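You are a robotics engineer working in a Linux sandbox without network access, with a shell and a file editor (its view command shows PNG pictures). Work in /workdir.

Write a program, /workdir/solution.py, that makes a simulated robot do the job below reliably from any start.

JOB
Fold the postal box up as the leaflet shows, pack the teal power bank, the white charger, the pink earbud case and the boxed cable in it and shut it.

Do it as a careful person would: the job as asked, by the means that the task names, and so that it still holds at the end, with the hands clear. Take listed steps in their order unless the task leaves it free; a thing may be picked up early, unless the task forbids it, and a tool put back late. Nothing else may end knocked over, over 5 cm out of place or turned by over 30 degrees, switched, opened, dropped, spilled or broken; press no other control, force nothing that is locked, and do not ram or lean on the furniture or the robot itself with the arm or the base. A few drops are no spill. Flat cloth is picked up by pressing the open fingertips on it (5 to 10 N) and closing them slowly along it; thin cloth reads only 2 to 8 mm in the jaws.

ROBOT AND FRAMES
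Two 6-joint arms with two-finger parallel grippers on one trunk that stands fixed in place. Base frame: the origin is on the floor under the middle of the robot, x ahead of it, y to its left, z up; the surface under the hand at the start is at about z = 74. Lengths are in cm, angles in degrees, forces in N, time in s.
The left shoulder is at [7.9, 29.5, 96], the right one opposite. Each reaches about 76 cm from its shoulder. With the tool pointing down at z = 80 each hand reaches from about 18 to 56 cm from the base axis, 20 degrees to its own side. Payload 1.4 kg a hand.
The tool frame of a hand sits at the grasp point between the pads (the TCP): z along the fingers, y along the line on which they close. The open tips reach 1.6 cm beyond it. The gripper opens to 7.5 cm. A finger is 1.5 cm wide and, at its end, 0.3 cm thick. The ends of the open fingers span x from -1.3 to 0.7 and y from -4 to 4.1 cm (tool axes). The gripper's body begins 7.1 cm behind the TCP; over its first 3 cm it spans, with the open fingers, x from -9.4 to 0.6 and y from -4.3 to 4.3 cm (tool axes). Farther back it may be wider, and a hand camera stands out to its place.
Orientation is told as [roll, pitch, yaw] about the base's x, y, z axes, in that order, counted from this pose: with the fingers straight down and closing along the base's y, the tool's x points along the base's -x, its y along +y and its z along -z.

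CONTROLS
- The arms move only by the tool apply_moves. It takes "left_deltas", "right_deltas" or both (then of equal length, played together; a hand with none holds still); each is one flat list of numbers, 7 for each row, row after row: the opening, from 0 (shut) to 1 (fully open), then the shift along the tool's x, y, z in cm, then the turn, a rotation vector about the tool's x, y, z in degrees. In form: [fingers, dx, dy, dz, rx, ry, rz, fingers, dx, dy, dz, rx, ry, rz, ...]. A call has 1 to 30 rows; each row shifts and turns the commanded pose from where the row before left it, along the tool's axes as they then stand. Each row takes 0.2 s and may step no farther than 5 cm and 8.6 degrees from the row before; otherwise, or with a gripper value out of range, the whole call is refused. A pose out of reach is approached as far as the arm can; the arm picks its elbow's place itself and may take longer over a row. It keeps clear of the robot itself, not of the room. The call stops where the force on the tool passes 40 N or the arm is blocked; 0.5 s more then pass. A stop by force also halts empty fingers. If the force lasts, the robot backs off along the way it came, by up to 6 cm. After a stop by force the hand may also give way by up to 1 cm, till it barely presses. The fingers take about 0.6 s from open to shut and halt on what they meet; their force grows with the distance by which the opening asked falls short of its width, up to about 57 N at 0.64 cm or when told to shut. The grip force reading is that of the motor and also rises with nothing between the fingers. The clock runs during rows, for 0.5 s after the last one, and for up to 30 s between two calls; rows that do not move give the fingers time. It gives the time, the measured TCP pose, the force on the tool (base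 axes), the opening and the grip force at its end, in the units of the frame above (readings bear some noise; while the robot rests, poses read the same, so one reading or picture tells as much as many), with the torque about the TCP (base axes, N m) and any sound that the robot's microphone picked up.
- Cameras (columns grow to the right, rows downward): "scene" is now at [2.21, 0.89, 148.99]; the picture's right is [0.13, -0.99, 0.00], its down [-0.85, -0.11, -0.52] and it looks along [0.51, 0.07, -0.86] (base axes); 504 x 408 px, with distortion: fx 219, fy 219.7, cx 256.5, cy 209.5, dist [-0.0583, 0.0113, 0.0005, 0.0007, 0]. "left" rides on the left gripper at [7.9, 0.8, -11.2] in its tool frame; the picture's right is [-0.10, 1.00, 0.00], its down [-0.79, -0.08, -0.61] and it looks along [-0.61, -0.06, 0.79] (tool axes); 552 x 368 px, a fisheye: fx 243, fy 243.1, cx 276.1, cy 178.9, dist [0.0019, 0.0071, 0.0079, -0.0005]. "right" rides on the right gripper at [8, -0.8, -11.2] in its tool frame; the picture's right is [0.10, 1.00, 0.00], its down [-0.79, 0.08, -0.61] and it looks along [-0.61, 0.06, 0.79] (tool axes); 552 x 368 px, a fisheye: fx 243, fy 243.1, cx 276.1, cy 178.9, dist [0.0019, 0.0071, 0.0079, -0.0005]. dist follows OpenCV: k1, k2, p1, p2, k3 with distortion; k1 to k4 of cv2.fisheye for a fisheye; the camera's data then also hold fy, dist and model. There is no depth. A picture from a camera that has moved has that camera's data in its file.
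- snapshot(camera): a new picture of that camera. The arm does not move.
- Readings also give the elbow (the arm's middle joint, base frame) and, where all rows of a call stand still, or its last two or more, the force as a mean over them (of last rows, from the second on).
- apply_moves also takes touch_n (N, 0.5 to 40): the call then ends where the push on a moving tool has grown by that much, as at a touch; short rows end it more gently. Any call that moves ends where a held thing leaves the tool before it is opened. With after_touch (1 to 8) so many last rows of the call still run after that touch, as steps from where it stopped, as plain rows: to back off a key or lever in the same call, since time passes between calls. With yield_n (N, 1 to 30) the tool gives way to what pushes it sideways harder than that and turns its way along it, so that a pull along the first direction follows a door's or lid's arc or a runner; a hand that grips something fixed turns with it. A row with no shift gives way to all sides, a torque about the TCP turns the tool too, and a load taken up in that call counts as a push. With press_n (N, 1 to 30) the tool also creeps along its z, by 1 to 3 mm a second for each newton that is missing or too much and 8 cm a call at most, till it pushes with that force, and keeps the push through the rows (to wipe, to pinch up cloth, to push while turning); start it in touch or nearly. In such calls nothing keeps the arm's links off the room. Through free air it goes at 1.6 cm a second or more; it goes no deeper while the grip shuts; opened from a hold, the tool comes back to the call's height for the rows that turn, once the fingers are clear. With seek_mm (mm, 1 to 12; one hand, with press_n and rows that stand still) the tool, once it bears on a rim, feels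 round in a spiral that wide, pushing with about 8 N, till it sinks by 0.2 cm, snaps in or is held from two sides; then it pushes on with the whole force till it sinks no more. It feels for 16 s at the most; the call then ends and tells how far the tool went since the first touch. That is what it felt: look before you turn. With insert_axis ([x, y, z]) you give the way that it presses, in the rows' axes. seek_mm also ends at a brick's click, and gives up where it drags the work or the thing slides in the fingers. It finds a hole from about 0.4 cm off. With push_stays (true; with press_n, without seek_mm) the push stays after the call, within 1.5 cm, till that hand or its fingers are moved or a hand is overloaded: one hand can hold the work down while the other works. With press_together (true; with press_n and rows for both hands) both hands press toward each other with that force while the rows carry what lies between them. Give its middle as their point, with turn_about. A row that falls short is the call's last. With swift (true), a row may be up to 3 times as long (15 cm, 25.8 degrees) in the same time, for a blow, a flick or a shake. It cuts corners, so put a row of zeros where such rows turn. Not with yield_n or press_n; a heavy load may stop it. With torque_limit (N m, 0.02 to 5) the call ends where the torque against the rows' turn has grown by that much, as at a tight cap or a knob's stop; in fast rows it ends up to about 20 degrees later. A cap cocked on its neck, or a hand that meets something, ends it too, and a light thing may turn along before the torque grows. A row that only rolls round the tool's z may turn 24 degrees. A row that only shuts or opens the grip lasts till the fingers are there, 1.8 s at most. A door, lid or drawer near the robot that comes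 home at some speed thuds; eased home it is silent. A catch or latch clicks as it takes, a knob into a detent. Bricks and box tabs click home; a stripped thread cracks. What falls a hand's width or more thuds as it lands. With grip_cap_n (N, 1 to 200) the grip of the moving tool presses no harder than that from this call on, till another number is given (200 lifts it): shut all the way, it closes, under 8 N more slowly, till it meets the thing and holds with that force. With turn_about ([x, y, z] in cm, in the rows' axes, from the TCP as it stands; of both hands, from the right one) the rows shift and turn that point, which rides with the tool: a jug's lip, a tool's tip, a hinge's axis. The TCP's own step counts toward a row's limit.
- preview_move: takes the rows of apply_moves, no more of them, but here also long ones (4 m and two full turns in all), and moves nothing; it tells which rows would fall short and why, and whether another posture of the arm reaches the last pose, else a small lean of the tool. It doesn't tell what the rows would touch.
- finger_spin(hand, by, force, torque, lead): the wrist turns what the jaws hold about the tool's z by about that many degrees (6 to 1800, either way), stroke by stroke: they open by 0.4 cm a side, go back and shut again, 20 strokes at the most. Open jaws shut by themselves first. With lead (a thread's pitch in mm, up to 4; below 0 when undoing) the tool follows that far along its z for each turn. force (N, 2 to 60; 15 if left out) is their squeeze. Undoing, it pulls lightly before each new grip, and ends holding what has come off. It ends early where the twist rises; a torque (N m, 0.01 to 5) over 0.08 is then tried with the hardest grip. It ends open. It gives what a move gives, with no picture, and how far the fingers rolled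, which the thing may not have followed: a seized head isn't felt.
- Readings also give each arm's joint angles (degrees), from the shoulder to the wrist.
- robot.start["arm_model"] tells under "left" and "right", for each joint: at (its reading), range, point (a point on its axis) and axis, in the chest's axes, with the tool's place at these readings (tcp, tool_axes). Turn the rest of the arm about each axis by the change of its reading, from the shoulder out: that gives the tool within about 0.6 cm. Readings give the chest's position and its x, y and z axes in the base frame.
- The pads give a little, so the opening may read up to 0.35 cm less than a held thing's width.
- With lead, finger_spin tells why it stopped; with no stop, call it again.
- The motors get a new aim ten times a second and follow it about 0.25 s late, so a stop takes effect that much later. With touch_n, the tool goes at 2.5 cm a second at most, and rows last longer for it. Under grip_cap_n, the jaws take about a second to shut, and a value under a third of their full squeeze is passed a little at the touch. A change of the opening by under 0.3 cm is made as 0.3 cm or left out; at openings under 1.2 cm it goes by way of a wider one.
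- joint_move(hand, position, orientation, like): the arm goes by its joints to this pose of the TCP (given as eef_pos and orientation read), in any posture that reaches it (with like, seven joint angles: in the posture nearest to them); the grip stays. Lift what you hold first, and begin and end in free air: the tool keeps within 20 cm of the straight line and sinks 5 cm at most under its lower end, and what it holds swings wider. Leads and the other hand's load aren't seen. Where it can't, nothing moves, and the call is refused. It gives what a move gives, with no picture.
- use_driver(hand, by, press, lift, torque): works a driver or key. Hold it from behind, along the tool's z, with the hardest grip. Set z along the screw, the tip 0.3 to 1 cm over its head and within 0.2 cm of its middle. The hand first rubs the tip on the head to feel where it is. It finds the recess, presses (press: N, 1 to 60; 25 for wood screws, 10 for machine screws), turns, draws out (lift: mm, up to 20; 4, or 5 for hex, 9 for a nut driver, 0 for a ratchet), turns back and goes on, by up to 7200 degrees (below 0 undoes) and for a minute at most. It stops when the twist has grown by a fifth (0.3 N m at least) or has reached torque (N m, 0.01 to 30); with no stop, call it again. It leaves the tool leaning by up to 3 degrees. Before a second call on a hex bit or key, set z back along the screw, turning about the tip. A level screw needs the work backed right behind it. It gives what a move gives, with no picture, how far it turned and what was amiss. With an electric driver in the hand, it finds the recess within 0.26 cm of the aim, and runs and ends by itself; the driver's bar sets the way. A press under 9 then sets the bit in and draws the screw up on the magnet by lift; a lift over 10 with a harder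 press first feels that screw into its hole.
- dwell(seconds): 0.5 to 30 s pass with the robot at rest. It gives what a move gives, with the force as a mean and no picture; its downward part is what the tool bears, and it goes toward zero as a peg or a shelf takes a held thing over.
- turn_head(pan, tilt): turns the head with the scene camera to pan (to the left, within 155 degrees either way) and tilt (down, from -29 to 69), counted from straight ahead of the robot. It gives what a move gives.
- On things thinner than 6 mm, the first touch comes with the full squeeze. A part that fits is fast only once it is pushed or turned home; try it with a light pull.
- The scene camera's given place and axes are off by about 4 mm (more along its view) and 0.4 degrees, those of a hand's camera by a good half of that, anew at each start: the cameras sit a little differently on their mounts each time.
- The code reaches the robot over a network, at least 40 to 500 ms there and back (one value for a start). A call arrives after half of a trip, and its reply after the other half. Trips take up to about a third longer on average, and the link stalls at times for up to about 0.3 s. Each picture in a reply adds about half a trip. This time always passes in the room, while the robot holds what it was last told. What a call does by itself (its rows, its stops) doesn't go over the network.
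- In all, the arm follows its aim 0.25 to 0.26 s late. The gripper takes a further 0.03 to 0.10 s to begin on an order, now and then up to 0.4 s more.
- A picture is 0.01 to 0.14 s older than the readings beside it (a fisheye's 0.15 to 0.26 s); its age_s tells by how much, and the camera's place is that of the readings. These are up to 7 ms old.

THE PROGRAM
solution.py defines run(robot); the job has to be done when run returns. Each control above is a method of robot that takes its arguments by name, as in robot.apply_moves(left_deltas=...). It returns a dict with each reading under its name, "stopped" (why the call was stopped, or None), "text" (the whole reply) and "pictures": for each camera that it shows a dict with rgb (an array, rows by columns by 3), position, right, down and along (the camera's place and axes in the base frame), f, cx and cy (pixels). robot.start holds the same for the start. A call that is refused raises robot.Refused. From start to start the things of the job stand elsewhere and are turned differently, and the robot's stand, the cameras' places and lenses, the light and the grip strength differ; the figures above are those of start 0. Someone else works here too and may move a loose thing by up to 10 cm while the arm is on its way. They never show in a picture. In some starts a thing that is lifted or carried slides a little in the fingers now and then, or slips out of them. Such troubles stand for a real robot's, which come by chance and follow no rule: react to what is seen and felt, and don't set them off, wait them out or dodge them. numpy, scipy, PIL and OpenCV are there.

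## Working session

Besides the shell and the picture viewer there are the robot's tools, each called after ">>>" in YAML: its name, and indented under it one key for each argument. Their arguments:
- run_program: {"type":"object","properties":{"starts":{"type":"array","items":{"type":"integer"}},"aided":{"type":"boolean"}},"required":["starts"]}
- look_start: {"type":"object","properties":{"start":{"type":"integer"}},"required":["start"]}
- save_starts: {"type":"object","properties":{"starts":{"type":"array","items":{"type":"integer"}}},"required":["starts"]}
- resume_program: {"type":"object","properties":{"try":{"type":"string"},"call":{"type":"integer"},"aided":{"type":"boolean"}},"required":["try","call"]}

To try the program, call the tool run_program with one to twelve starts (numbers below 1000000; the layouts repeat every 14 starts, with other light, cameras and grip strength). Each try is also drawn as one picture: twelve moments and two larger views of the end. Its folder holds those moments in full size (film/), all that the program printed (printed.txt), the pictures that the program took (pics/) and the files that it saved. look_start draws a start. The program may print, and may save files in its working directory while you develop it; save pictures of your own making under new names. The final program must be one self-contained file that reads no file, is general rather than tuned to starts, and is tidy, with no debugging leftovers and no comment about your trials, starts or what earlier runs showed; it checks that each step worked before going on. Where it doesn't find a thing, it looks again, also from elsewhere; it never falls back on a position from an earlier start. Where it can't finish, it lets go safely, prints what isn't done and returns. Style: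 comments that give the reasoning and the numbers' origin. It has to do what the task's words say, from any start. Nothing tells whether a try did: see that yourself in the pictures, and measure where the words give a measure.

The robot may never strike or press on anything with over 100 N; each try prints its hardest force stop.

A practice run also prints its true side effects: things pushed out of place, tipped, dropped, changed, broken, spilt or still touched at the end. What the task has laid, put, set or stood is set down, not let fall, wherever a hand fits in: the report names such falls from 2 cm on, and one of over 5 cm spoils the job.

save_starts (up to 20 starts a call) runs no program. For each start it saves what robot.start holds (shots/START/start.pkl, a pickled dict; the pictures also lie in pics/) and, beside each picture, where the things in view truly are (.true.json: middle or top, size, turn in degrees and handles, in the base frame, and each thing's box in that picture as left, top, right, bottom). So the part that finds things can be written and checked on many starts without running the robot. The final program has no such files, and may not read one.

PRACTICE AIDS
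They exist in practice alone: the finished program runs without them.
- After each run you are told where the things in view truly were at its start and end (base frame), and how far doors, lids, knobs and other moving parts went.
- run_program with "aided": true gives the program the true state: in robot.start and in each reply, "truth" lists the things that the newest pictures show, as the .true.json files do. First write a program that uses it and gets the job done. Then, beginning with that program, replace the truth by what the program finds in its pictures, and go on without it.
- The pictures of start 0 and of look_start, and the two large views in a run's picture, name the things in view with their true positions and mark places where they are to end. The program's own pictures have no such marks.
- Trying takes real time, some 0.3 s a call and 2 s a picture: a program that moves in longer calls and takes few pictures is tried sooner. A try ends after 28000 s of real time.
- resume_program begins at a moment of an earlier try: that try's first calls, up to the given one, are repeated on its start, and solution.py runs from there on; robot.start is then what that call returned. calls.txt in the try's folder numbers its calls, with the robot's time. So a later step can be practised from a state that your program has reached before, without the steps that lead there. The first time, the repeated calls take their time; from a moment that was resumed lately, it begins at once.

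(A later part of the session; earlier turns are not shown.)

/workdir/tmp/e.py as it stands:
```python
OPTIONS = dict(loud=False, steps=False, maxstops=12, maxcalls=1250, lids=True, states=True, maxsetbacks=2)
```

```bash
cd /workdir; for r in runs/102_start4 runs/102_start7 ; do echo == $r; grep -n -E "under|held|^ *up|looked|hooked|down|pinched|let go|press|clicks" $r/detail.txt | head -14 | cut -c1-200; done; grep -l "hooked" runs/*/detail.txt runs/*/printed.txt | head -40; ls runs/104_start17/pics | wc -l; sed -n 55,85p runs/104_start17/detail.txt | cut -c1-200
```

```text
== runs/102_start4
79:under -3,-1,0 | 0,0 | 91?,90? [ 1. -2. -1.] [ 1. -1. -0.] [40.9, -12.4] 0 12
80:up 92,20,2 | 0,0 | 91?,90? [ 2. -1.  1.] [-1.  2. -0.] [40.8, -12.6] 0 1
191:SETBACK the lid does not come down 848
200:SETBACK the lid does not come down 883
== runs/102_start7
103:under -1,-1,0 | 0,0 | 89?,89? [ 1. -1. -1.] [ 1. -1.  0.] [40.9, -12.2] 0 11
104:up 91,21,2 | 0,0 | 89?,89? [ 2. -0.  2.] [-2.  1.  0.] [41.1, -12.3] 0 
173:SETBACK the lid does not come down 859
217:SETBACK the lid does not come down 1052
runs/104_start15/detail.txt
runs/104_start17/detail.txt
runs/104_start18/detail.txt
runs/104_start19/detail.txt
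runs/104_start22/detail.txt
runs/104_start23/detail.txt
runs/104_start24/detail.txt
runs/104_start25/detail.txt
runs/104_start27/detail.txt
168
hem far front ear (1, -20) 34
  v32 r c402 0.88 at 39.8,-23.2,3 err[ 0.1  0.5 -0.1] [-2.1  0.1 -1.7] [ 0.  -0.1  0.2]
  v33 r c413 0.88 at 39.9,-23.4,3 err[ 0.2  0.3 -0.4] [-2.2  0.1 -1.8] [ 0.  -0.1  0.2] far front ear 90/89
== bring call 415
  v34 r c418 0.89 at 39.7,-23.4,3 err[-0.   0.3  0.2] [-1.5  1.3 -1.9] [ 0.  -0.1  0.3]
  v35 r c427 0.87 at 39.7,-14.1,1 err[0.  0.4 0.2] [-1.5  0.4 -1.9] [ 0.  -0.1  0.2]
== front call 427
  v36 l c430 0.89 at 39.7,-14.1,1 err[0.  0.4 0.2] [3.2 0.3 2. ] [-0.   0.7 -0.3]
under 0,-0,0  | 60,72 | 89,89 [5.4 5.7] [-0.  1.  2.] w5.0 g0 [38.9, -14.6] 11
held 18,7,5  | 92,72 | 89,89 [6.1 3.6] [ 0.  4. -1.] w1.0 g2 [39.1, -14.4] 0
up 79,6,5  | 92,72 | 89,89 [0.  7.4] [-1.  3. -0.] w1.0 g1
  v37 l c451 0.91 at 39.7,-14.1,1 err[0.6 0.3 0.2] [3.  1.  1.8] [ 0.6  0.4 -0.4] front wall 39/39
looked 39,1,1  | 92,72 | 89,89 [8.8 9.9] [ 0.  1. -0.] w7.5 g0 [39.1, -14.3] 0
hooked 91,52,12  | 92,76 | 114,109 [-3.1  6.8] [-1. 13. 14.] w4.4 g4 [39.1, -14.4] 0
   STOP roll_front<fold_front<run stopped in row 1 (left hand): force 45 N 
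down 91,85,11  | 92,92 | 112,116 [-3.4  4.7] [ 2.  2. 13.] w3.7 g0 [39.2, -14.5] 0
   STOP seat_tabs<roll_front<fold_front stopped in row 5 (left hand): force 47 N 
   STOP seat_tabs<roll_front<fold_front stopped in row 5 (left hand): force 47 N 
   STOP seat_tabs<roll_front<fold_front stopped in row 13 (left hand): force 44 N 
pinched 91,89,8  | 92,92 | 103,112 [-2.6  4.8] [ 2.  3. 17.] w3.0 g0
   STOP seat_tabs<roll_front<fold_front stopped in row 3 (left hand): force 60 N 
let go 87,81,5  | 92,86 | 90,102 [-2.   5.6] [-1. -0.  2.] w2.6 g0 [39.1, -14.5] 0
press 62,92,6  | 92,83 | 89,89 [-0.1  5.5] [-0.  1.  3.] w0.0 g35
   touch
  v38 l c485 0.81 at 39.7,-14.1,1 err[0.6 0.4 0.2] [ 3.4 -1.3  2. ] [ 0.7  0.9 -0.3] wall top 40/55 inner wall 21/1
== bring call 489
  v39 r c492 0.82 at 39.4,-14.0,1 err[ 0.3  0.5 -0.1] [-1.2 -0.4 -1.8] [ 0.1 -0.1  0.1] wall top 40/55 inner wall 21/1
== front call 492
  v40 l c495 0.88 at 39.4,-14.0,1 err[ 0.3  0.5 -0.1] [3.  0.2 1.6] [ 0.5  0.6 -0.5] wall top 40/55 inner wall 21/1
  v41 l c503 0.87 at 39.4,-14.0,1 err[0.6 0.5 0.9] [2.8 0.8 2. ] [ 0.4  0.6 -0.6] front wall 55/52 wall top 39/55 inner wall 20/1
looked 52,55,1  | 92,78 | 89,89 [8.9 9.7] [-1. -0. -1.] w7.5 g0 [38.8, -14.5] 0
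```

```bash
cd /workdir; sed -n 1,110p src/b_see.py
```

```text
# ---------------------------------------------------------------- the blank
# Its own frame: origin on the table under the middle of the floor panel, u across (away
# from the robot), v along it toward the front wall, z up. Sizes in cm, read off rectified
# pictures of the flat blank. A panel: parent, a point of its crease, outward way, outline.

CARD = 0.27
FRONT, BACK, HIGH = 8.64, -8.68, 4.95       # the floor's creases; the height of the lid's


def mirrored(half):
    return half + [(-u, v) for u, v in reversed(half)]


PANELS = {
    'floor': (None, (0, 0), (0, 1), mirrored([(9.15, -8.68), (9.15, 8.64)])),
    'front wall': ('floor', (0, 8.64), (0, 1), mirrored([(9.3, 8.64), (9.3, 13.44)])),
    'wall top': ('front wall', (0, 13.44), (0, 1), mirrored([(9.0, 13.44), (9.0, 14.12)])),
    'inner wall': ('wall top', (0, 14.12), (0, 1), mirrored(
        [(9.0, 14.12), (8.67, 18.62), (6.8, 18.62), (6.6, 18.95), (3.6, 18.95), (3.4, 18.62)])),
    'back wall': ('floor', (0, -8.68), (0, -1), mirrored([(9.3, -8.68), (9.3, -13.49)])),
    'lid': ('back wall', (0, -13.49), (0, -1), mirrored([(8.85, -13.49), (8.85, -29.8)])),
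    'tuck': ('lid', (0, -29.8), (0, -1), mirrored([(8.35, -29.8), (7.1, -33.9)])),
}
for _end, _s in (('near', -1), ('far', 1)):
    for _name, _parent, _crease, _out, _outline in (
            ('side', 'floor', (9.15, 0), (_s, 0), [(9.15, -8.4), (14.0, -8.4), (14.0, 8.3), (9.15, 8.3)]),
            ('front ear', _end + ' side', (11.6, 8.31), (0, 1),
             [(9.6, 8.3), (13.85, 8.3), (13.85, 12.1), (12.8, 14.2), (9.6, 14.2)]),
            ('back ear', _end + ' side', (11.6, -8.31), (0, -1),
             [(9.6, -8.4), (13.85, -8.4), (13.85, -12.0), (12.8, -14.0), (9.6, -14.0)]),
            ('wing', 'lid', (8.74, -22.5), (_s, 0),
             [(8.74, -14.15), (10.25, -14.9), (11.25, -16.0), (12.7, -18.6), (12.7, -27.67), (8.74, -29.1)])):
        PANELS[f'{_end} {_name}'] = (_parent, (_s * _crease[0], _crease[1]), _out,
                                     [(_s * u, v) for u, v in _outline])


def rim(outline, step=0.7):
    """Points round a flat outline, at half the card's thickness, and their tangents."""
    corners = np.array([(u, v, CARD / 2) for u, v in outline])
    points, tangents = [], []
    for a, b in zip(corners, np.roll(corners, -1, axis=0)):
        n = max(1, round(np.linalg.norm(b - a) / step))
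        points += [a + (b - a) * (i + 0.5) / n for i in range(n)]
        tangents += [unit(b - a)] * n
    return np.array(points), np.array(tangents)


RIMS = {name: rim(panel[3]) for name, panel in PANELS.items()}
OWNER = np.concatenate([[name] * len(RIMS[name][0]) for name in PANELS])
SPLITS = np.flatnonzero(OWNER[1:] != OWNER[:-1]) + 1
CREASED = np.concatenate([abs((RIMS[name][0][:, :2] - crease) @ out) < 0.12 for name, (_, crease, out, _) in PANELS.items()])
FLAT_RIMS = np.concatenate([points for points, _ in RIMS.values()])
# a crease counts once, with its flap
DOUBLE = (OWNER == 'floor') | ~CREASED & (distance.cdist(FLAT_RIMS, FLAT_RIMS[CREASED & (OWNER != 'floor')]).min(axis=1) < 0.36)

# The things to pack. Length, width and height (of the charger, without its prongs) and how much
# of each corner is cut off; then the place on the box's floor: u, v and the heading of the long
# side. The places keep clear of the wings and the tuck flap, which come down inside the walls,
# and leave gaps for the fingers. Last, the hue as a window of angles, and the least saturation.
ITEMS = {'teal power bank': ((9.2, 5.6, 2.0, 0.5), (2.7, -3.3, 180), (165, 199, 0.35)),
         'white charger': ((5.4, 3.6, 2.0, 0.3), (-5., -2.9, 90), None),
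         'pink earbud case': ((5.6, 4.4, 2.1, 0.9), (-4., 3.9, 180), (300, 355, 0.22)),
         'boxed cable': ((7.0, 4.8, 1.8, 0.), (3.5, 3.2, 180), (69, 100, 0.5))}
TRAY = 0.7              # the tray's height


def about(axis, angle):
    return turn(np.multiply.outer(angle, axis))


class Blank:
    """Where the blank is believed to lie, how far each crease is bent, and how far it is
    tipped over the floor's front edge. With arrays for numbers it is many guesses at once."""

    def __init__(self, x, y, yaw, bent=None, tilt=0.):
        self.x, self.y, self.yaw, self.tilt = x, y, yaw, tilt
        self.bent = dict(bent or dict.fromkeys(PANELS, 0.))
        self.R = about(Z, yaw) @ about(-X, tilt)
        self.origin = np.stack([x, y, TABLE + 0 * x], -1) + FRONT * (about(Z, yaw) - self.R)[..., 1]

    def axes(self):
        return self.R

    def world(self, point):
        return np.asarray(point, float) @ self.R.T + self.origin

    def local(self, point):
        return (point - self.origin) @ self.R

    def frames(self):
        """For each panel, the turn and shift that take flat coordinates to the base frame."""
        frames = {None: (self.R, self.origin)}
        for name, (parent, crease, out, _) in PANELS.items():
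            R, t = frames[parent]
            pivot, bend = np.array([*crease, CARD / 2]), about([out[1], -out[0], 0], self.bent[name])
            frames[name] = (R @ bend, t + (R @ (pivot - bend @ pivot)[..., None])[..., 0])
        return frames

    def rims(self):
        """The points of all panels' rims, their tangents and the panels' normals, in the base frame."""
        frames, parts = self.frames(), []
        for name, (points, tangents) in RIMS.items():
            R, t = frames[name][0].swapaxes(-1, -2), frames[name][1][..., None, :]
            parts.append((points @ R + t, tangents @ R, (0 * points + Z) @ R))
        return [np.concatenate(part, axis=-2) for part in zip(*parts)]

    def hides(self, eye, points):
        """Whether some panel stands between the eye and each point."""
        hidden, frames = np.zeros(len(points), bool), self.frames()
```

```bash
cd /workdir; ls runs/104_start17/pics | tail -110 | head -70 | tr '\n' ' '; echo; grep -n -E "^ ?(45[0-9]|46[0-9]|47[0-9]) " runs/104_start17/calls.txt | cut -c1-160 | head -40; cat dev/sheet.py
```

```text
412_right.json 412_right.png 422_right.json 422_right.png 428_right.json 428_right.png 435_right.json 435_right.png 446_right.json 446_right.png 449_right.json 449_right.png 461_right.json 461_right.png 466_right.json 466_right.png 475_right.json 475_right.png 479_left.json 479_left.png 487_left.json 487_left.png 488_right.json 488_right.png 491_left.json 491_left.png 492_right.json 492_right.png 494_left.json 494_left.png 495_right.json 495_right.png 500_left.json 500_left.png 501_left.json 501_left.png 502_right.json 502_right.png 507_left.json 507_left.png 508_right.json 508_right.png 514_left.json 514_left.png 515_right.json 515_right.png 519_left.json 519_left.png 520_right.json 520_right.png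 523_left.json 523_left.png 524_right.json 524_right.png 527_left.json 527_left.png 528_right.json 528_right.png 536_left.json 536_left.png 543_right.json 543_right.png 546_left.json 546_left.png 554_left.json 554_left.png 555_left.json 555_left.png 557_right.json 557_right.png 
450:450 575.2 s dwell
451:451 575.4 s snapshot
452:452 576.7 s snapshot
453:453 576.9 s snapshot
454:454 578.2 s apply_moves
455:455 581.1 s apply_moves
456:456 584.3 s apply_moves
457:457 584.5 s snapshot
458:458 584.7 s snapshot
459:459 586.1 s apply_moves
460:460 587.2 s apply_moves
461:461 588.2 s apply_moves
462:462 589.3 s apply_moves
463:463 590.3 s apply_moves
464:464 590.4 s snapshot
465:465 590.6 s snapshot
466:466 592.2 s apply_moves
467:467 593.8 s apply_moves
468:468 596.9 s apply_moves
469:469 597.0 s snapshot
470:470 597.2 s snapshot
471:471 598.4 s apply_moves
472:472 599.5 s apply_moves
473:473 599.6 s snapshot
474:474 599.8 s snapshot
475:475 601.1 s apply_moves
476:476 604.2 s apply_moves
477:477 604.3 s snapshot
478:478 604.5 s snapshot
479:479 605.8 s apply_moves
import sys, cv2, numpy as np
def sheet(fs,out,cols=3,sc=1.0):
    ims=[]
    for f in fs:
        im=cv2.imread(f) if isinstance(f,str) else f
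        im=cv2.resize(im,None,fx=sc,fy=sc,interpolation=cv2.INTER_AREA if sc<1 else cv2.INTER_CUBIC)
        if isinstance(f,str): cv2.putText(im,f.split('/')[-1][:-4],(4,14),0,0.5,(0,255,255),1)
        ims.append(im)
    h=max(i.shape[0] for i in ims); w=max(i.shape[1] for i in ims); rows=-(-len(ims)//cols)
    S=np.zeros((rows*h,min(cols,len(ims))*w,3),np.uint8)
    for k,i in enumerate(ims): S[k//cols*h:k//cols*h+i.shape[0],k%cols*w:k%cols*w+i.shape[1]]=i
    cv2.imwrite(out,S)
if __name__=='__main__':
    sheet(sys.argv[3:],'/workdir/tmp/o.png',int(sys.argv[1]),float(sys.argv[2]))
```

```bash
cd /workdir; P=runs/104_start17/pics; python dev/sheet.py 3 1.0 $P/494_left.png $P/501_left.png $P/507_left.png $P/495_right.png $P/502_right.png $P/508_right.png $P/514_left.png $P/515_right.png $P/519_left.png
```

```text
(no output)
```

View /workdir/tmp/o.png

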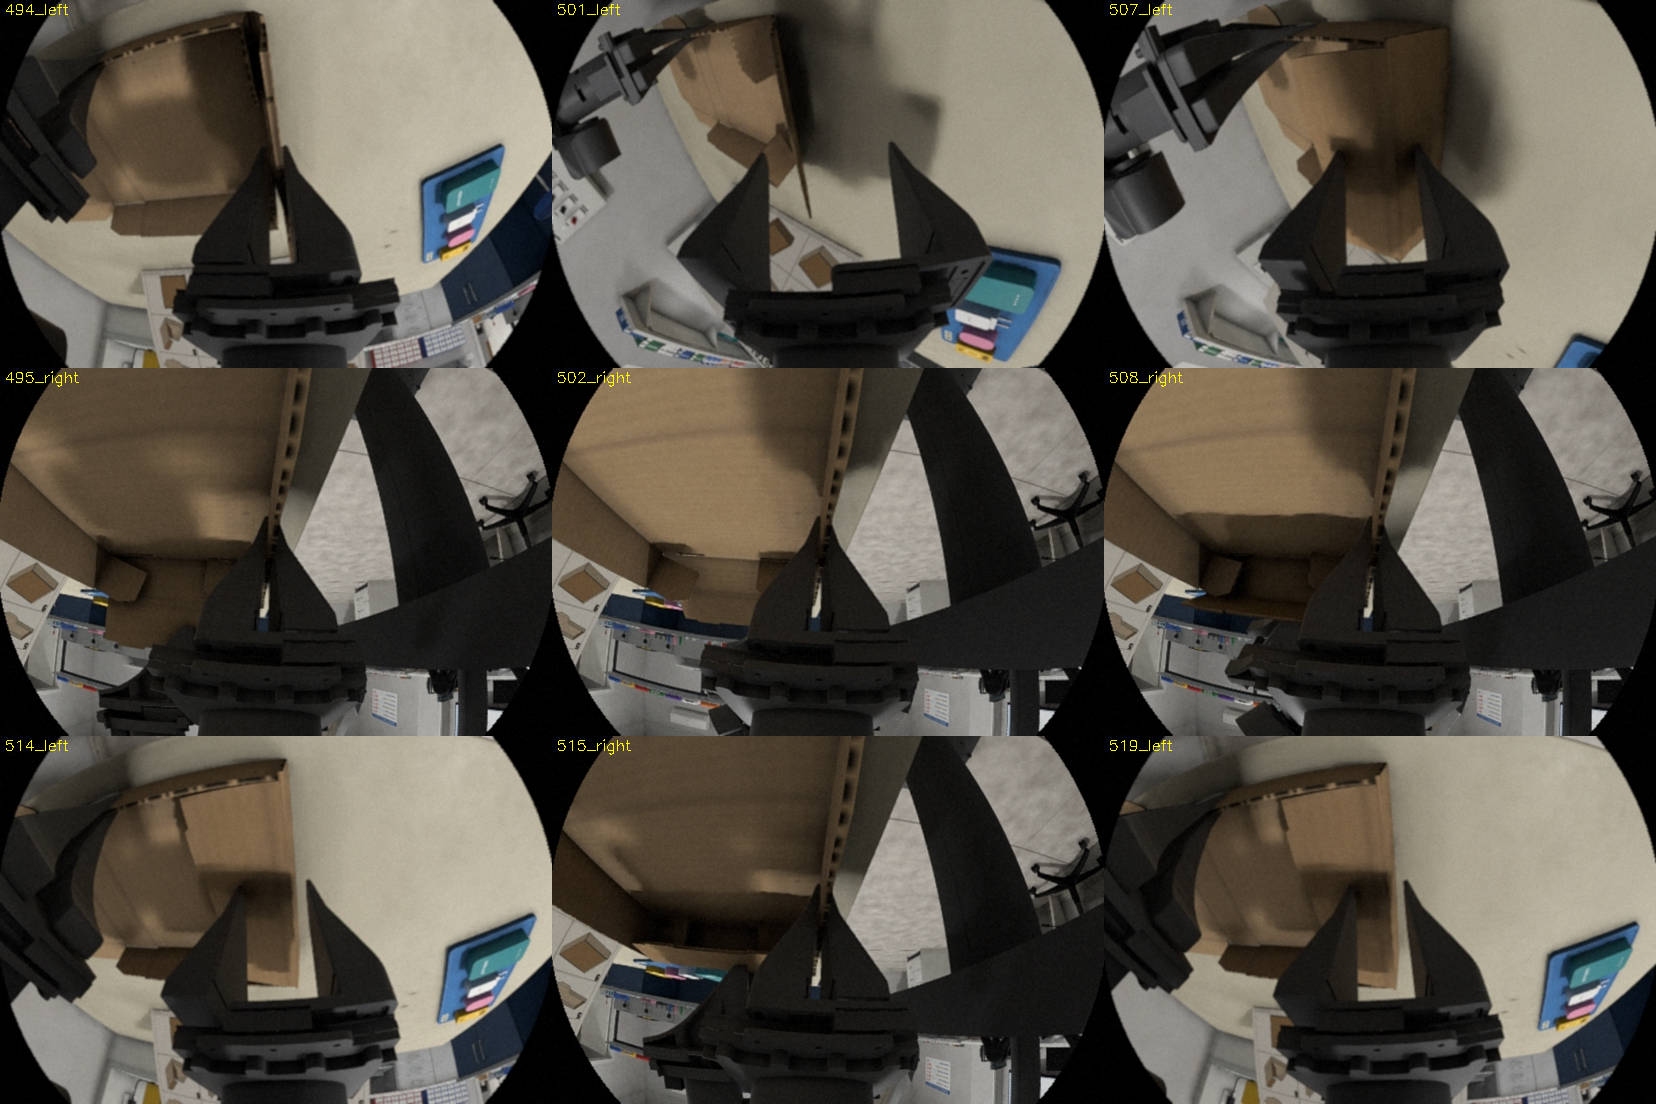

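```bash
cd /workdir; P=runs/104_start17/pics; python - <<'E'
import cv2,numpy as np
P='runs/104_start17/pics/'
ims=[]
for f,box in (('502_right',(60,140,300,300)),('508_right',(60,140,300,300)),('515_right',(60,140,300,300)),('507_left',(130,0,370,160)),('514_left',(100,10,340,170)),('494_left',(80,0,320,160))):
    im=cv2.imread(P+f+'.png')[box[1]:box[3],box[0]:box[2]]
    im=(255*(im/255.)**0.55).astype(np.uint8)
    im=cv2.resize(im,None,fx=2.7,fy=2.7,interpolation=cv2.INTER_CUBIC); cv2.putText(im,f,(4,14),0,0.5,(0,255,255),1); ims.append(im)
cv2.imwrite('tmp/o.png',np.vstack([np.hstack(ims[:3]),np.hstack(ims[3:])]))
E
```

```text
(no output)
```

View /workdir/tmp/o.png

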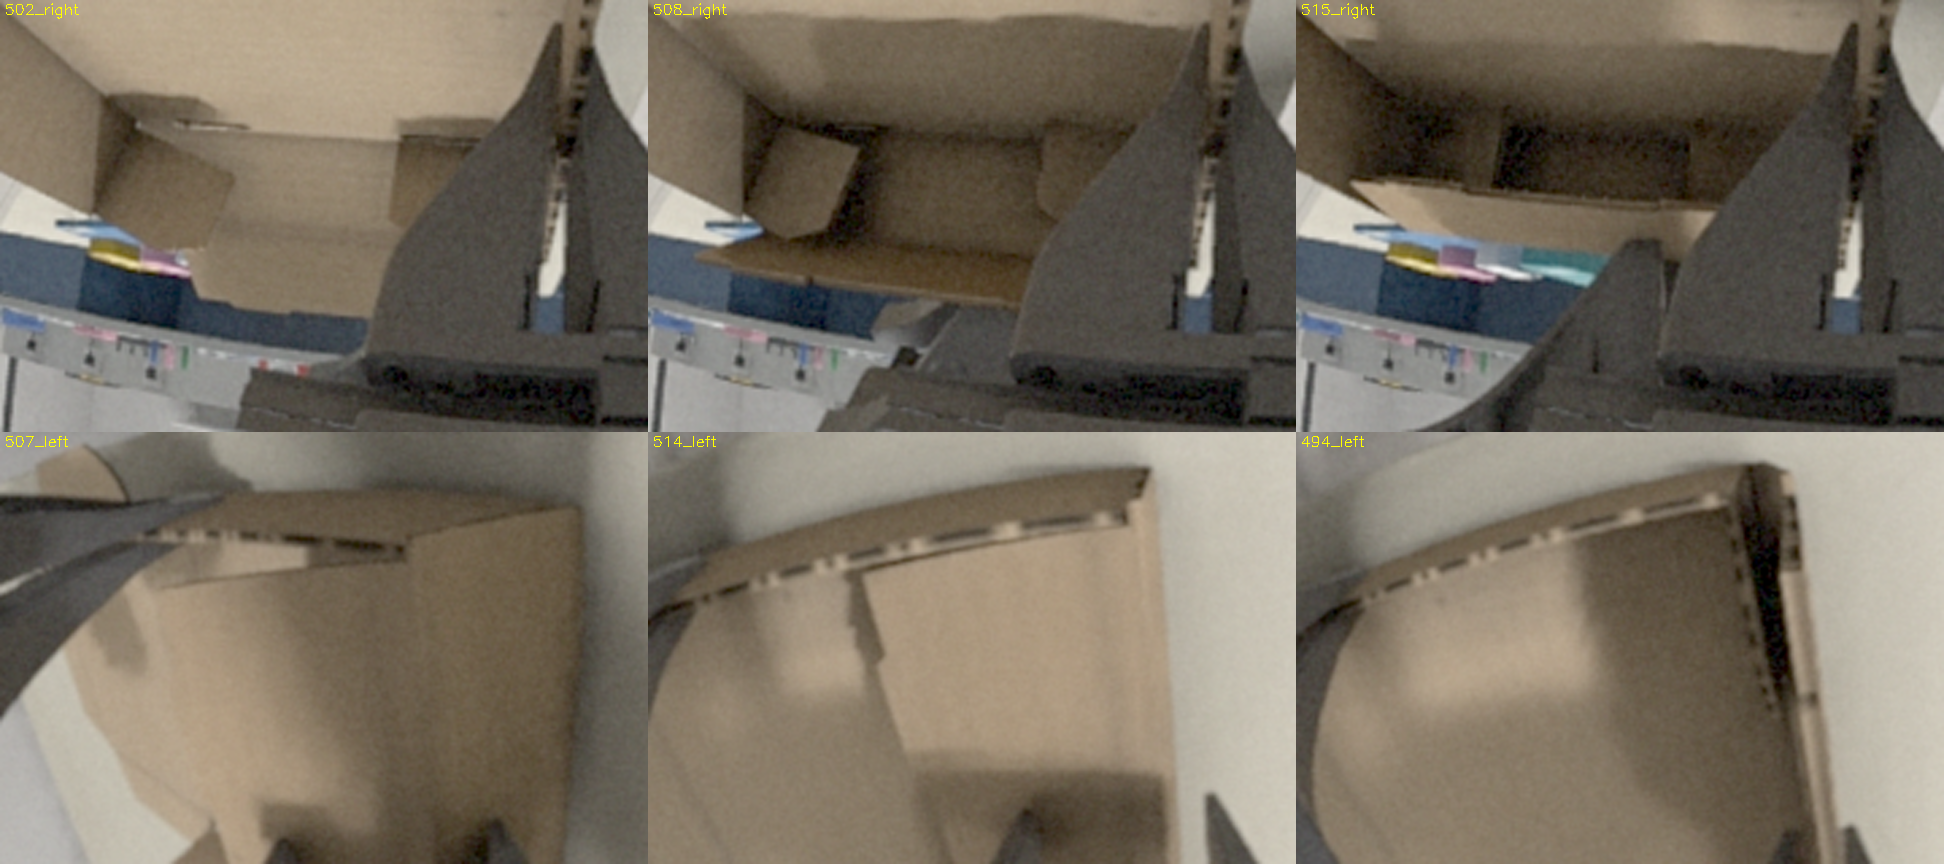

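```bash
cd /workdir; grep -l -E "tab -?[0-9]" runs/*/detail.txt runs/*/printed.txt 2>/dev/null | tr '\n' ' '; echo; for f in $(grep -l -E "tab -?[0-9]" runs/*/printed.txt | tail -7); do echo "== $f"; grep -E "\| " $f | cut -c1-130 | head -16; done
```

```text
runs/088_start9/detail.txt runs/089_start9/detail.txt runs/104_start23/detail.txt runs/104_start25/detail.txt runs/104_start27/detail.txt runs/088_start9/printed.txt runs/089_start9/printed.txt 
== runs/088_start9/printed.txt
2.4 88,81,81 tab -2.15 | 91,88 | 90,90 [-2.4  1.1] [ 1. -3.  0.] w2.5 g1 [39.3, -13.7] 0
1.9 89,80,86 tab -1.78 | 91,89 | 90,90 [-2.  1.] [ 1. -2.  0.] w2.0 g8
slid 14 89,78,91 tab -1.62 | 90,88 | 90,90 [-1.7  0.9] [ 2. -2. 18.] w1.8 g10 [39.4, -13.6] 0
press 58,56,50 | 90,81 | 88,85 [-1.4  6.6] [-2.  2.  0.] w2.6 g0 [39.4, -13.7] 0
slid 20 60,66,53 | 90,90 | 88,88 [-0.2  5.3] [ 2.  1. 14.] w0.0 g0 [39.4, -13.8] 0
press 56,62,56 | 90,89 | 88,88 [-1.5  5.9] [-2.  2.  1.] w2.6 g0 [39.4, -13.7] 0
slid 9 58,62,58 | 90,90 | 88,88 [-1.5  5.4] [ 2.  1. 12.] w2.3 g2
press 56,62,56 | 90,88 | 88,90 [-1.6  5.9] [-2.  3.  0.] w2.6 g0 [39.3, -13.7] 0
== runs/089_start9/printed.txt
pinched 90,72,108 tab -0.63 | 91,88 | 90,90 [-0.8  1. ] [-3.  1.  6.] w0.8 g40 [39.3, -13.7] 0
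slid 12 90,72,108 tab -0.63 | 91,88 | 90,90 [-0.8  1. ] [ 2. -3. 12.] w0.8 g40
eased 90,72,108 tab -0.63 | 91,88 | 90,90 [-0.8  1. ] [-0.  0. 12.] w0.8 g41
press 90,82,98 tab -0.76 | 91,89 | 90,90 [-0.4  6.2] [-0.  0. -1.] w0.0 g46
```

```bash
cd /workdir; ls -d runs/10[0-3]_* runs/09[5-9]_*; for d in runs/102_* runs/101_*; do echo "== $d"; grep -E "ffe|nfe|front@" $d/printed.txt | cut -c1-220 | head -8; done; cat rs.sh mk.sh
```

```text
runs/095_start9
runs/096_start9
runs/097_start9
runs/098_start9
runs/099_start9
runs/100_start9
runs/101_start0
runs/101_start1
runs/101_start10
runs/101_start11
runs/101_start12
runs/101_start2
runs/101_start3
runs/101_start4
runs/101_start5
runs/101_start6
runs/101_start7
runs/101_start8
runs/102_start1
runs/102_start10
runs/102_start11
runs/102_start13
runs/102_start3
runs/102_start4
runs/102_start6
runs/102_start7
runs/102_start8
runs/102_start9
runs/103_start4
== runs/102_start1
[nfe@408] 
[ffe@439] 
[front@475] clicks 0 6/10,78,91 
[front@538] Setback: the front wall has stayed down
[front@572] Setback: the front wall has stayed down
[front@616] Setback: the front wall has stayed down
== runs/102_start10
[nfe@599] 
[ffe@630] 
[front@673] STOP roll_front w 1 (left hand): force 43 N  STOP seat_tabs w 5 (left hand): force 45 N  STOP seat_tabs w 6 (left hand): force 48 N  STOP seat_tabs  14 (left hand): force 43 N  STOP seat_tabs w 3 (left hand):
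[front@721] clicks 0 48/38,26,50 
[front@759] clicks 0 50/39,12,59 Setback: the front wall does not lock
[front@817] clicks 0 44/38,5,67 
[front@889] clicks 0 43/41,8,72 
[front@954] clicks 0 41/41,6,71 Setback: the front wall does not lock
== runs/102_start11
[nfe@581] 
[ffe@613] 
[front@648] clicks 0 56/39,50,61 
[front@720] clicks 0 57/43,52,57 
[front@769] clicks 0 78/90,78,100 Setback: the front wall does not lock
[front@839] clicks 2 89/90,80,99 
== runs/102_start13
[nfe@689] 
[ffe@720] 
[front@765] clicks 0 7/9,60,108 
[front@824] Setback: the front wall has stayed down
[front@859] STOP raise_front  4 (right hand): force 44 N  Setback: the front wall has stayed down
== runs/102_start3
[nfe@370] 
[ffe@401] 
[front@436] STOP roll_front w 1 (left hand): force 42 N  STOP seat_tabs w 6 (left hand): force 43 N  STOP seat_tabs w 6 (left hand): force 49 N  STOP seat_tabs  16 (left hand): force 43 N  STOP seat_tabs w 3 (left hand):
[front@484] <v41 0.57 0.5> clicks 0 33/36,23,50 
[front@522] clicks 0 44/34,10,61 Setback: the front wall does not lock
[front@598] clicks 0 -8/4,34,123 
[front@652] Setback: the front wall has stayed down
[front@686] Setback: the front wall has stayed down
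== runs/102_start4
[nfe@324] 
[ffe@356] 
[front@390] clicks 2 89/90,81,98 
== runs/102_start6
== runs/102_start7
[nfe@485] 
[ffe@517] 
[front@553] STOP seat_tabs w 2 (left hand): force 40 N  clicks 2 90/90,80,99 
== runs/102_start8
[nfe@453] 
[ffe@490] 
[front@529] Setback: the front wall has stayed down
[front@572] STOP roll_front w 2 (left hand): force 41 N  STOP roll_front w 5 (left hand): force 46 N  STOP roll_front w 5 (left hand): force 46 N  STOP seat_tabs w 5 (left hand): force 47 N  STOP seat_tabs w 6 (left hand
[front@622] STOP move  12 (left hand): force 43 N  clicks 0 51/47,17,1 
[front@662] clicks 0 50/50,45,62 Setback: the front wall does not lock
[front@713] clicks 0 51/49,44,64 
[front@752] clicks 0 27/28,38,55 
== runs/102_start9
[nfe@551] 
[ffe@582] 
[front@615] clicks 0 78/46,50,59 
[front@665] clicks 0 77/90,80,99 
[front@718] clicks 0 89/90,81,98 Setback: the front wall does not lock
[front@779] clicks 0 89/90,80,99 
[front@839] clicks 0 89/90,81,98 
[front@890] clicks 0 89/90,81,98 Setback: the front wall does not lock
== runs/101_start0
[nfe@351] 
[nfe@374] 
[nfe@388] 
== runs/101_start1
== runs/101_start10
== runs/101_start11
[nfe@353] 
[nfe@376] 
[nfe@390] 
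== runs/101_start12
[nfe@649] 
[nfe@672] 
== runs/101_start2
[nfe@337] 
[nfe@360] 
[nfe@374] 
== runs/101_start3
[nfe@370] 
[nfe@393] 
[nfe@407] 
== runs/101_start4
[nfe@277] 
[nfe@300] 
[nfe@314] 
== runs/101_start5
[nfe@464] 
[nfe@487] 
[nfe@501] 
== runs/101_start6
[nfe@401] 
[nfe@424] 
[nfe@438] 
== runs/101_start7
== runs/101_start8
[nfe@351] 
[nfe@374] 
[nfe@388] 
#!/bin/bash
# rs.sh runs/NNN_startS call : builds solution.py from tmp/e.py with the saved state of that try
cd /workdir; python - "$1" "$2" <<'P'
import sys,json
S=[json.loads(l) for l in open(sys.argv[1]+'/states.txt')]; c=int(sys.argv[2])
S=[d for d in S if d['calls']<=c][-1:]
open('tmp/r.py','w').write(f'STATES = {S}\nCALL = {c}\n'+open('tmp/e.py').read())
P
./mk.sh tmp/r.py
#!/bin/bash
# mk.sh experiment.py : builds solution.py from the parts and an experiment
cd /workdir; cat src/[a-x]_*.py src/y_dev.py $1 > solution.py; python -m py_compile solution.py
```

```bash
cd /workdir; diff src_102/m_fold.py src/m_fold.py | head -120; python -c "import mujoco" 2>&1 | tail -1
```

```text
23c23
<         """From about 50 degrees on, the rising front wall pushes an ear the rest of the way."""
---
>         """An ear that isn't square would catch on the rising wall and spread its side."""
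25,32c25,26
<             name = end + ' front ear'
<             stage(self, name)  #D
<             for peak in (118, 126, 134, None):
<                 if self.blank.bent[name] >= 52:
<                     break
<                 if peak is None:
<                     raise Trouble(f'the {name} does not stay in')
<                 self.bring(41.5, -22, 6)
---
>             if self.blank.bent[end + ' front ear'] < 82:
>                 self.bring(40, -23, 3)
34c28
<                 self.twist(name, peak, {end + ' side': 89})
---
>                 self.fold_in(end + ' front ear', 82, 100, gap=1.15, steady={end + ' side': 89})
37d30
<                 brief(f"{self.blank.bent[name]:.0f}/{tell(name)}")  #D
54,55c47
<         # while the sides lean outward, the ears' tips stand high enough for the wall to push them in
<         self.arms.move({'right': [grip(self.blank, 0), grip(self.blank, -0.2, angle=72)]}, step=1.5)
---
>         self.arms.move({'right': [grip(self.blank, 0), grip(self.blank, -0.2, angle=91)]}, step=1.5)
60d51
<         self.arms.move({'right': [grip(self.blank, -0.2, angle=91)]}, step=1.5)
62c53
<         self.blank.bent['front wall'] = 46.
---
>         self.blank.bent['front wall'] = 40.
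67c58
<         a push from above. Gives whether they did."""
---
>         a push from above."""
83c74
<                 return True
---
>                 return
86,87c77
<                 break       # the wall has sprung open
<         return False
---
>                 return      # the wall has sprung open
102c92
<         self.align({'front wall': 15, 'wall top': 4, 'inner wall': 4, 'near side': 5, 'near front ear': 7, 'far front ear': 7})
---
>         self.align({'front wall': 15, 'wall top': 4, 'inner wall': 4, 'near side': 5, 'far side': 4})
108c98
<         if bent['wall top'] + bent['inner wall'] < 50:
---
>         if bent['wall top'] + bent['inner wall'] < 88:
121,122c111,112
<         locked = self.seat_tabs()
<         self.arms.move({'left': [at(6, 10, 35, SPAN)]})
---
>         self.seat_tabs()
>         self.arms.move({'left': [at(0, 9, 8, SPAN, which=0)]})
124,125c114,115
<         bent.update(LOCKED if locked else {'front wall': 70., 'wall top': 60., 'inner wall': 70., 'near side': 82.})
<         self.align({name: 4 if locked else 18 for name in ('front wall', 'wall top', 'inner wall')})
---
>         self.align({'front wall': 5, 'wall top': 7, 'inner wall': 7, 'near side': 4, 'far side': 4}, [LOCKED, *UNLOCKED])
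>         self.arms.move({'left': [at(7, 10, 30, SPAN)]})
133c123
<             if self.blank.bent['front wall'] > 83 and self.blank.bent['wall top'] + self.blank.bent['inner wall'] > 165:
---
>             if self.blank.bent['front wall'] > 85 and self.blank.bent['inner wall'] > 85:
194c184
<     def fold_in(self, name, enough, peak, presented, gap=None):
---
>     def fold_in(self, name, enough, peak, presented=None, gap=None, steady=None):
201c191,192
<             self.present(*presented)
---
>             if presented:
>                 self.present(*presented)
203,204c194,195
<                 self.twist(name, peak, {'back wall': 48, 'lid': 4} if 'wing' in name else None)
<                 peak += 10
---
>                 self.twist(name, peak, steady)
>                 peak += 10 * (self.blank.bent[name] > 20)
208c199
<             brief(f"{self.blank.bent[name]:.0f}/{tell(name)}")  #D
---
>             brief(f"{self.blank.bent[name]:.0f}/{tell(name, *[PANELS[name][0]] * ('front' in name))}")  #D
216c207
<         return self.finger('right', blank, [0, BACK - radius * cos(angle), radius * sin(angle)], lean, opening, 1, pitch=20)
---
>         return self.finger('right', blank, [0, BACK - radius * cos(angle), radius * sin(angle)], lean, opening, 1, pitch=26)
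241,242c232,233
<         pose = self.finger('right', self.blank, [0, -22, self.clearance() + 2], 0, SPAN)
<         self.arms.travel('right', *pose, self.clearance())
---
>         p, R, _ = self.finger('right', self.blank, [0, -22, 0], 0, SPAN)
>         self.arms.travel('right', *self.arms.raised('right', p, R, self.clearance() + 2), SPAN, self.clearance())
```

```bash
cd /workdir; cat src/c_move.py; sed -n 1,200p src/a_geom.py | grep -n -E "^def |^[A-Z_]+ ?=|^[A-Z_, ]+ =" ; grep -n -A12 "^def pushing" src/a_geom.py; for s in 17 18 25 15 19; do grep -o -E "\[(bring|nfe|ffe|front)@[0-9]+\]" runs/104_start$s/printed.txt | head -6 | tr '\n' ' '; echo; done
```

```text
# ---------------------------------------------------------------- the arms

class Trouble(Exception):
    """A step that could not be done."""


class Arms:
    """Moves the hands to true poses. The readings come from the motors and are some degrees
    off, so each hand carries a correction that its camera keeps up to date."""

    def __init__(self, robot):
        self.robot, self.reply = robot, dict(robot.start)
        self.aimed = {hand: self.read(hand) for hand in SHOULDER}
        self.opening = {hand: min(self.get(hand, 'gripper_width'), SPAN) for hand in SHOULDER}
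        self.skew = {hand: np.zeros(3) for hand in SHOULDER}     # in the arm's upright plane
        self.slip = {hand: np.zeros(3) for hand in SHOULDER}
        self.mounts, self.lessons = ({hand: [] for hand in SHOULDER} for _ in range(2))
        self.tints = {camera: [] for camera in ('scene', *SHOULDER)}
        self.clicks, self.adrift = 0, set()

    def get(self, hand, reading):
        return np.array(self.reply[f'{hand}_{reading}'], float)

    def read(self, hand):
        angles = self.get(hand, 'orientation')
        return self.get(hand, 'eef_pos'), Rotation.from_euler('xyz', angles, degrees=True).as_matrix() @ DOWN

    @staticmethod
    def plane(hand, p, R):
        w = wrist(hand, p, R)
        return turn(Z * np.degrees(np.arctan2(w[1], w[0])))

    def true(self, hand, pose=None):
        p, R = pose or self.read(hand)
        return p + self.slip[hand], turn(self.plane(hand, p, R) @ self.skew[hand]) @ R

    def goal(self, hand):
        """The true pose that the hand was last sent to."""
        return self.true(hand, self.aimed[hand])

    def asked(self, hand, p, R):
        """What the motors must read for the hand to be truly at a pose."""
        return p - self.slip[hand], turn(-self.plane(hand, p, R) @ self.skew[hand]) @ R

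    def ease(self, hand, p, R, *_):
        return ease(hand, *self.asked(hand, p, R))

    def room(self, hand, p, R, *_):
        """Like `ease`, with each cm from the robot's other parts counting as 4 degrees."""
        other, pose = ('left' if hand == 'right' else 'right'), self.asked(hand, p, R)
        return min(ease(hand, *pose), 4 * gap(balls(hand, *pose), balls(other, *self.aimed[other])))

    def tip(self, hand):
        p, R = self.true(hand)
        return p + TIP * R[:, 2]

    def limbs(self, hand):
        """Points along an arm, from its shoulder to its fingers."""
        points = joints(hand, *self.read(hand))[2][0]
        return [*np.linspace(points[1], points[2], 5), *np.linspace(points[2], points[3], 5), *balls(hand, *self.read(hand))]

    def view(self, camera):
        self.reply.update(self.robot.dwell(seconds=0.5))    # the picture is older than its pose
        picture = self.robot.snapshot(camera=camera)['pictures'][camera]
        limbs = [point for hand in SHOULDER if hand != camera for point in self.limbs(hand)]
        if camera == 'scene':
            return View(picture, self.tints[camera], limbs)
        tool, mounts = self.read(camera), self.mounts[camera]
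        view = View(picture, self.tints[camera], limbs, tool, self.get(camera, 'gripper_width'),
                    self.plane(camera, *tool) @ self.skew[camera], self.slip[camera])
        mount = view.find_mount() if view.opening > SPAN - 0.2 else None
        if mount is not None:
            mounts.append(mount)
        if mounts:
            view.mount = np.median(mounts, axis=0)
        return view

    def learn(self, hand, view):
        self.skew[hand], self.slip[hand] = self.plane(hand, *view.tool).T @ view.skew, view.slip.copy()
        self.lessons[hand].append((self.skew[hand], self.slip[hand]))

    def recall(self, hand):
        """Go back to the hand's usual correction, so that errors don't pile up from look to look."""
        if self.lessons[hand]:
            self.skew[hand], self.slip[hand] = np.median(self.lessons[hand], axis=0)

    def move(self, paths, step=4.5, angle=8.3, still=0, holding=False, **options):
        """Play lists of (position, axes, opening) waypoints, one list a hand. Gives None,
        or why the move ended early. Unless the hand is `holding` something, the robot's
        notice that a thing has left the jaws is no reason to end: flaps do that."""
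        rows, legs_of_rows = {hand: [] for hand in paths}, []
        for k in range(max(map(len, paths.values()))):
            legs, count = {}, 1
            for hand, path in paths.items():
                p, R, opening = path[min(k, len(path) - 1)]
                # the gripper ignores or rounds up changes under 0.3 cm
                if opening is not None and (abs(opening - self.opening[hand]) > 0.305 or opening == 0):
                    self.opening[hand] = float(np.clip(opening, 0, SPAN))
                p, R = self.asked(hand, p, R)
                legs[hand] = p - self.aimed[hand][0], turn_of(self.aimed[hand][1].T @ R)
                count = max(count, int(np.ceil(np.linalg.norm(legs[hand][0]) / step - 1e-6)),
                            int(np.ceil(np.linalg.norm(legs[hand][1]) / angle - 1e-6)))
            legs_of_rows += [k] * count
            for hand, (shift, spin) in legs.items():
                for _ in range(count):
                    p, R = self.aimed[hand]
                    rows[hand].append([self.opening[hand] / SPAN, *(R.T @ shift / count), *(spin / count)])
                    self.aimed[hand] = p + shift / count, R @ turn(spin / count)
        for hand in paths:
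            rows[hand] += [[self.opening[hand] / SPAN, 0, 0, 0, 0, 0, 0]] * still
        for first in range(0, len(rows[hand]), 30):
            deltas = {hand + '_deltas': [float(x) for row in rows[hand][first:first + 30] for x in row] for hand in rows}
            self.reply.update(self.robot.apply_moves(**deltas, **options))
            self.clicks += sum(line.count('click') for line in self.reply['text'].split('\n') if 'heard' in line)
            short = [line for line in self.reply['text'].split('\n') if 'out of reach' in line]
            why = self.reply['stopped'] or (short[0] if short else None)
            if why:
                # the robot now counts its rows from where the hands have got to
                for hand in paths:
                    self.aimed[hand] = self.read(hand)
                self.adrift.update(paths)
                if 'left the tool' in why and not holding:
                    row = re.search(r'row (\d+)', why)
                    k = legs_of_rows[min(first + int(row[1]) - 1, len(legs_of_rows) - 1) if row else -1]
                    return self.move({hand: path[min(k, len(path) - 1):] for hand, path in paths.items()},
                                     step, angle, still, True, **options)
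                stopnote(why)  #D
                return why
        return None

    def settle(self, hand, p, R, opening, lag=0., **options):
        """Go to a pose in free air, asking for as much more as the soft joints fall short by.
        Gives that extra, which also suits poses near by."""
        for _ in range(3):
            stopped = self.move({hand: [(p + lag, R, opening)]}, step=1.5, **options)
            miss = p - self.true(hand)[0]
            if stopped or np.linalg.norm(miss) < 0.2:
                break
            lag = lag + 0.8 * np.clip(miss, -1, 1)
        return lag

    def shift(self, hand, by, opening=None, **options):
        p, R = self.goal(hand)
        return self.move({hand: [(p + by, R, opening)]}, **options)

    def raised(self, hand, p, R, clear):
        """The pose lifted till both fingertips are `clear` cm over the table; where the arm
        can't do that, the hand tilts its wrist toward the shoulder."""
        tip = p + TIP * R[:, 2]
        for tilt in range(0, 61, 4):
            S = turn(-tilt * self.plane(hand, p, R)[:, 1]) @ R
            q = tip - TIP * S[:, 2] + max(0., TABLE + clear + SPAN / 2 * abs(S[2, 1]) - tip[2]) * Z
            if self.ease(hand, q, S) > 7:
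                return q, S
        return q + TIP * (S[:, 2] - R[:, 2]), R

    def route(self, hand, p, R, opening, clear):
        """Waypoints to a pose that keep the fingertips `clear` cm over the table on the way."""
        ends = [self.raised(hand, *pose, clear) for pose in (self.goal(hand), (p, R))]
        rolls = [joints(hand, *pose)[0][5] for pose in ends]
        if abs(rolls[0] - rolls[1]) > 100:
            # the shortest turn might run into the last joint's stop
            middle = (ends[0][0] + ends[1][0]) / 2
            spin = np.mean(rolls) * (-1 if hand == 'right' else 1)
            ends.insert(1, self.raised(hand, middle, self.plane(hand, middle, DOWN) @ turn(Z * spin) @ DOWN, clear))
        path = [(*ends[0], None)]
        for (p0, R0), (p1, R1) in zip(ends, ends[1:]):
            path += [(*self.raised(hand, (p0 + p1) / 2, R0 @ turn(turn_of(R0.T @ R1) / 2), clear), opening), (p1, R1, opening)]
        return path + [(p, R, opening)]

    def travel(self, hand, p, R, opening, clear=9., **options):
        # After a stop under load the robot's aim differs from the reading by up to 1 cm.
        # A joint move, in free air, names the aim outright.
        if hand in self.adrift and not self.move({hand: [(*self.raised(hand, *self.goal(hand), clear), None)]}):
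            self.adrift.discard(hand)
            position, axes = self.aimed[hand] = self.read(hand)
            try:
                self.reply.update(self.robot.joint_move(
                    hand=hand, position=position.tolist(), like=self.get(hand, 'joint angles').tolist(),
                    orientation=Rotation.from_matrix(axes @ DOWN).as_euler('xyz', degrees=True).tolist()))
            except self.robot.Refused:
                pass
        return self.move({hand: self.route(hand, p, R, opening, clear)}, **options)

12:X, Y, Z = np.eye(3)
13:TABLE = 74.0            # height of the work surface, as the task gives it
14:TIP = 1.6               # the fingertips reach this far beyond the TCP
15:SPAN = 7.5              # full opening of the gripper
16:DOWN = np.diag([-1., 1., -1.])      # tool axes at orientation [0, 0, 0]
17:SHOULDER = {'left': np.array([6., 30., 96.]), 'right': np.array([6., -30., 96.])}
20:def sin(deg):
24:def cos(deg):
28:def unit(v):
32:def turn(vector):
37:def turn_of(matrix):
41:def wrist(hand, p, R):
46:def joints(hand, p, R):
67:def pushing(hand, p, R, point, force):
76:def ease(hand, p, R):
86:BALLS = np.array([(0, -2.8, 5.6, 2, 1.9), (0, -8, 0, 4, 3.5), (0, 1.7, 0, -1.1, 4.7), (1, -5.4, 0, -3.1, 3.2),
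92:def balls(hand, p, R):
99:def gap(one, other):
67:def pushing(hand, p, R, point, force):
68-    """The pose to ask for so that the soft arm stays at (p, R) while its `point` exerts `force`."""
69-    points, axes = joints(hand, p, R)[2]
70-    torques = np.sum(axes * np.cross(point - points, force), axis=1) / 100
71-    # degrees per N m, from the lag of the readings behind the command under load
72-    spins = axes * (torques * [0.16, 0.14, 0.17, 1.9, 1.9, 1.9])[:, None]
73-    return p + np.radians(np.cross(spins, p - points).sum(axis=0)), turn(spins.sum(axis=0)) @ R
74-
75-
76-def ease(hand, p, R):
77-    """Degrees between a pose and the nearest joint limit; negative if out of reach."""
78-    q, spare, _ = joints(hand, p, R)
79-    if spare <= 0:
[bring@335] [nfe@351] [bring@379] [ffe@386] [bring@415] [front@427] 
[bring@342] [nfe@360] [bring@386] [ffe@396] [bring@424] [front@436] 
[bring@332] [nfe@350] [bring@377] [ffe@384] [bring@413] [front@425] 
[bring@441] [nfe@457] [bring@486] [ffe@493] [bring@522] [front@536] 
[bring@440] [nfe@461] [bring@487] [ffe@498] [bring@524] [front@536] 
```

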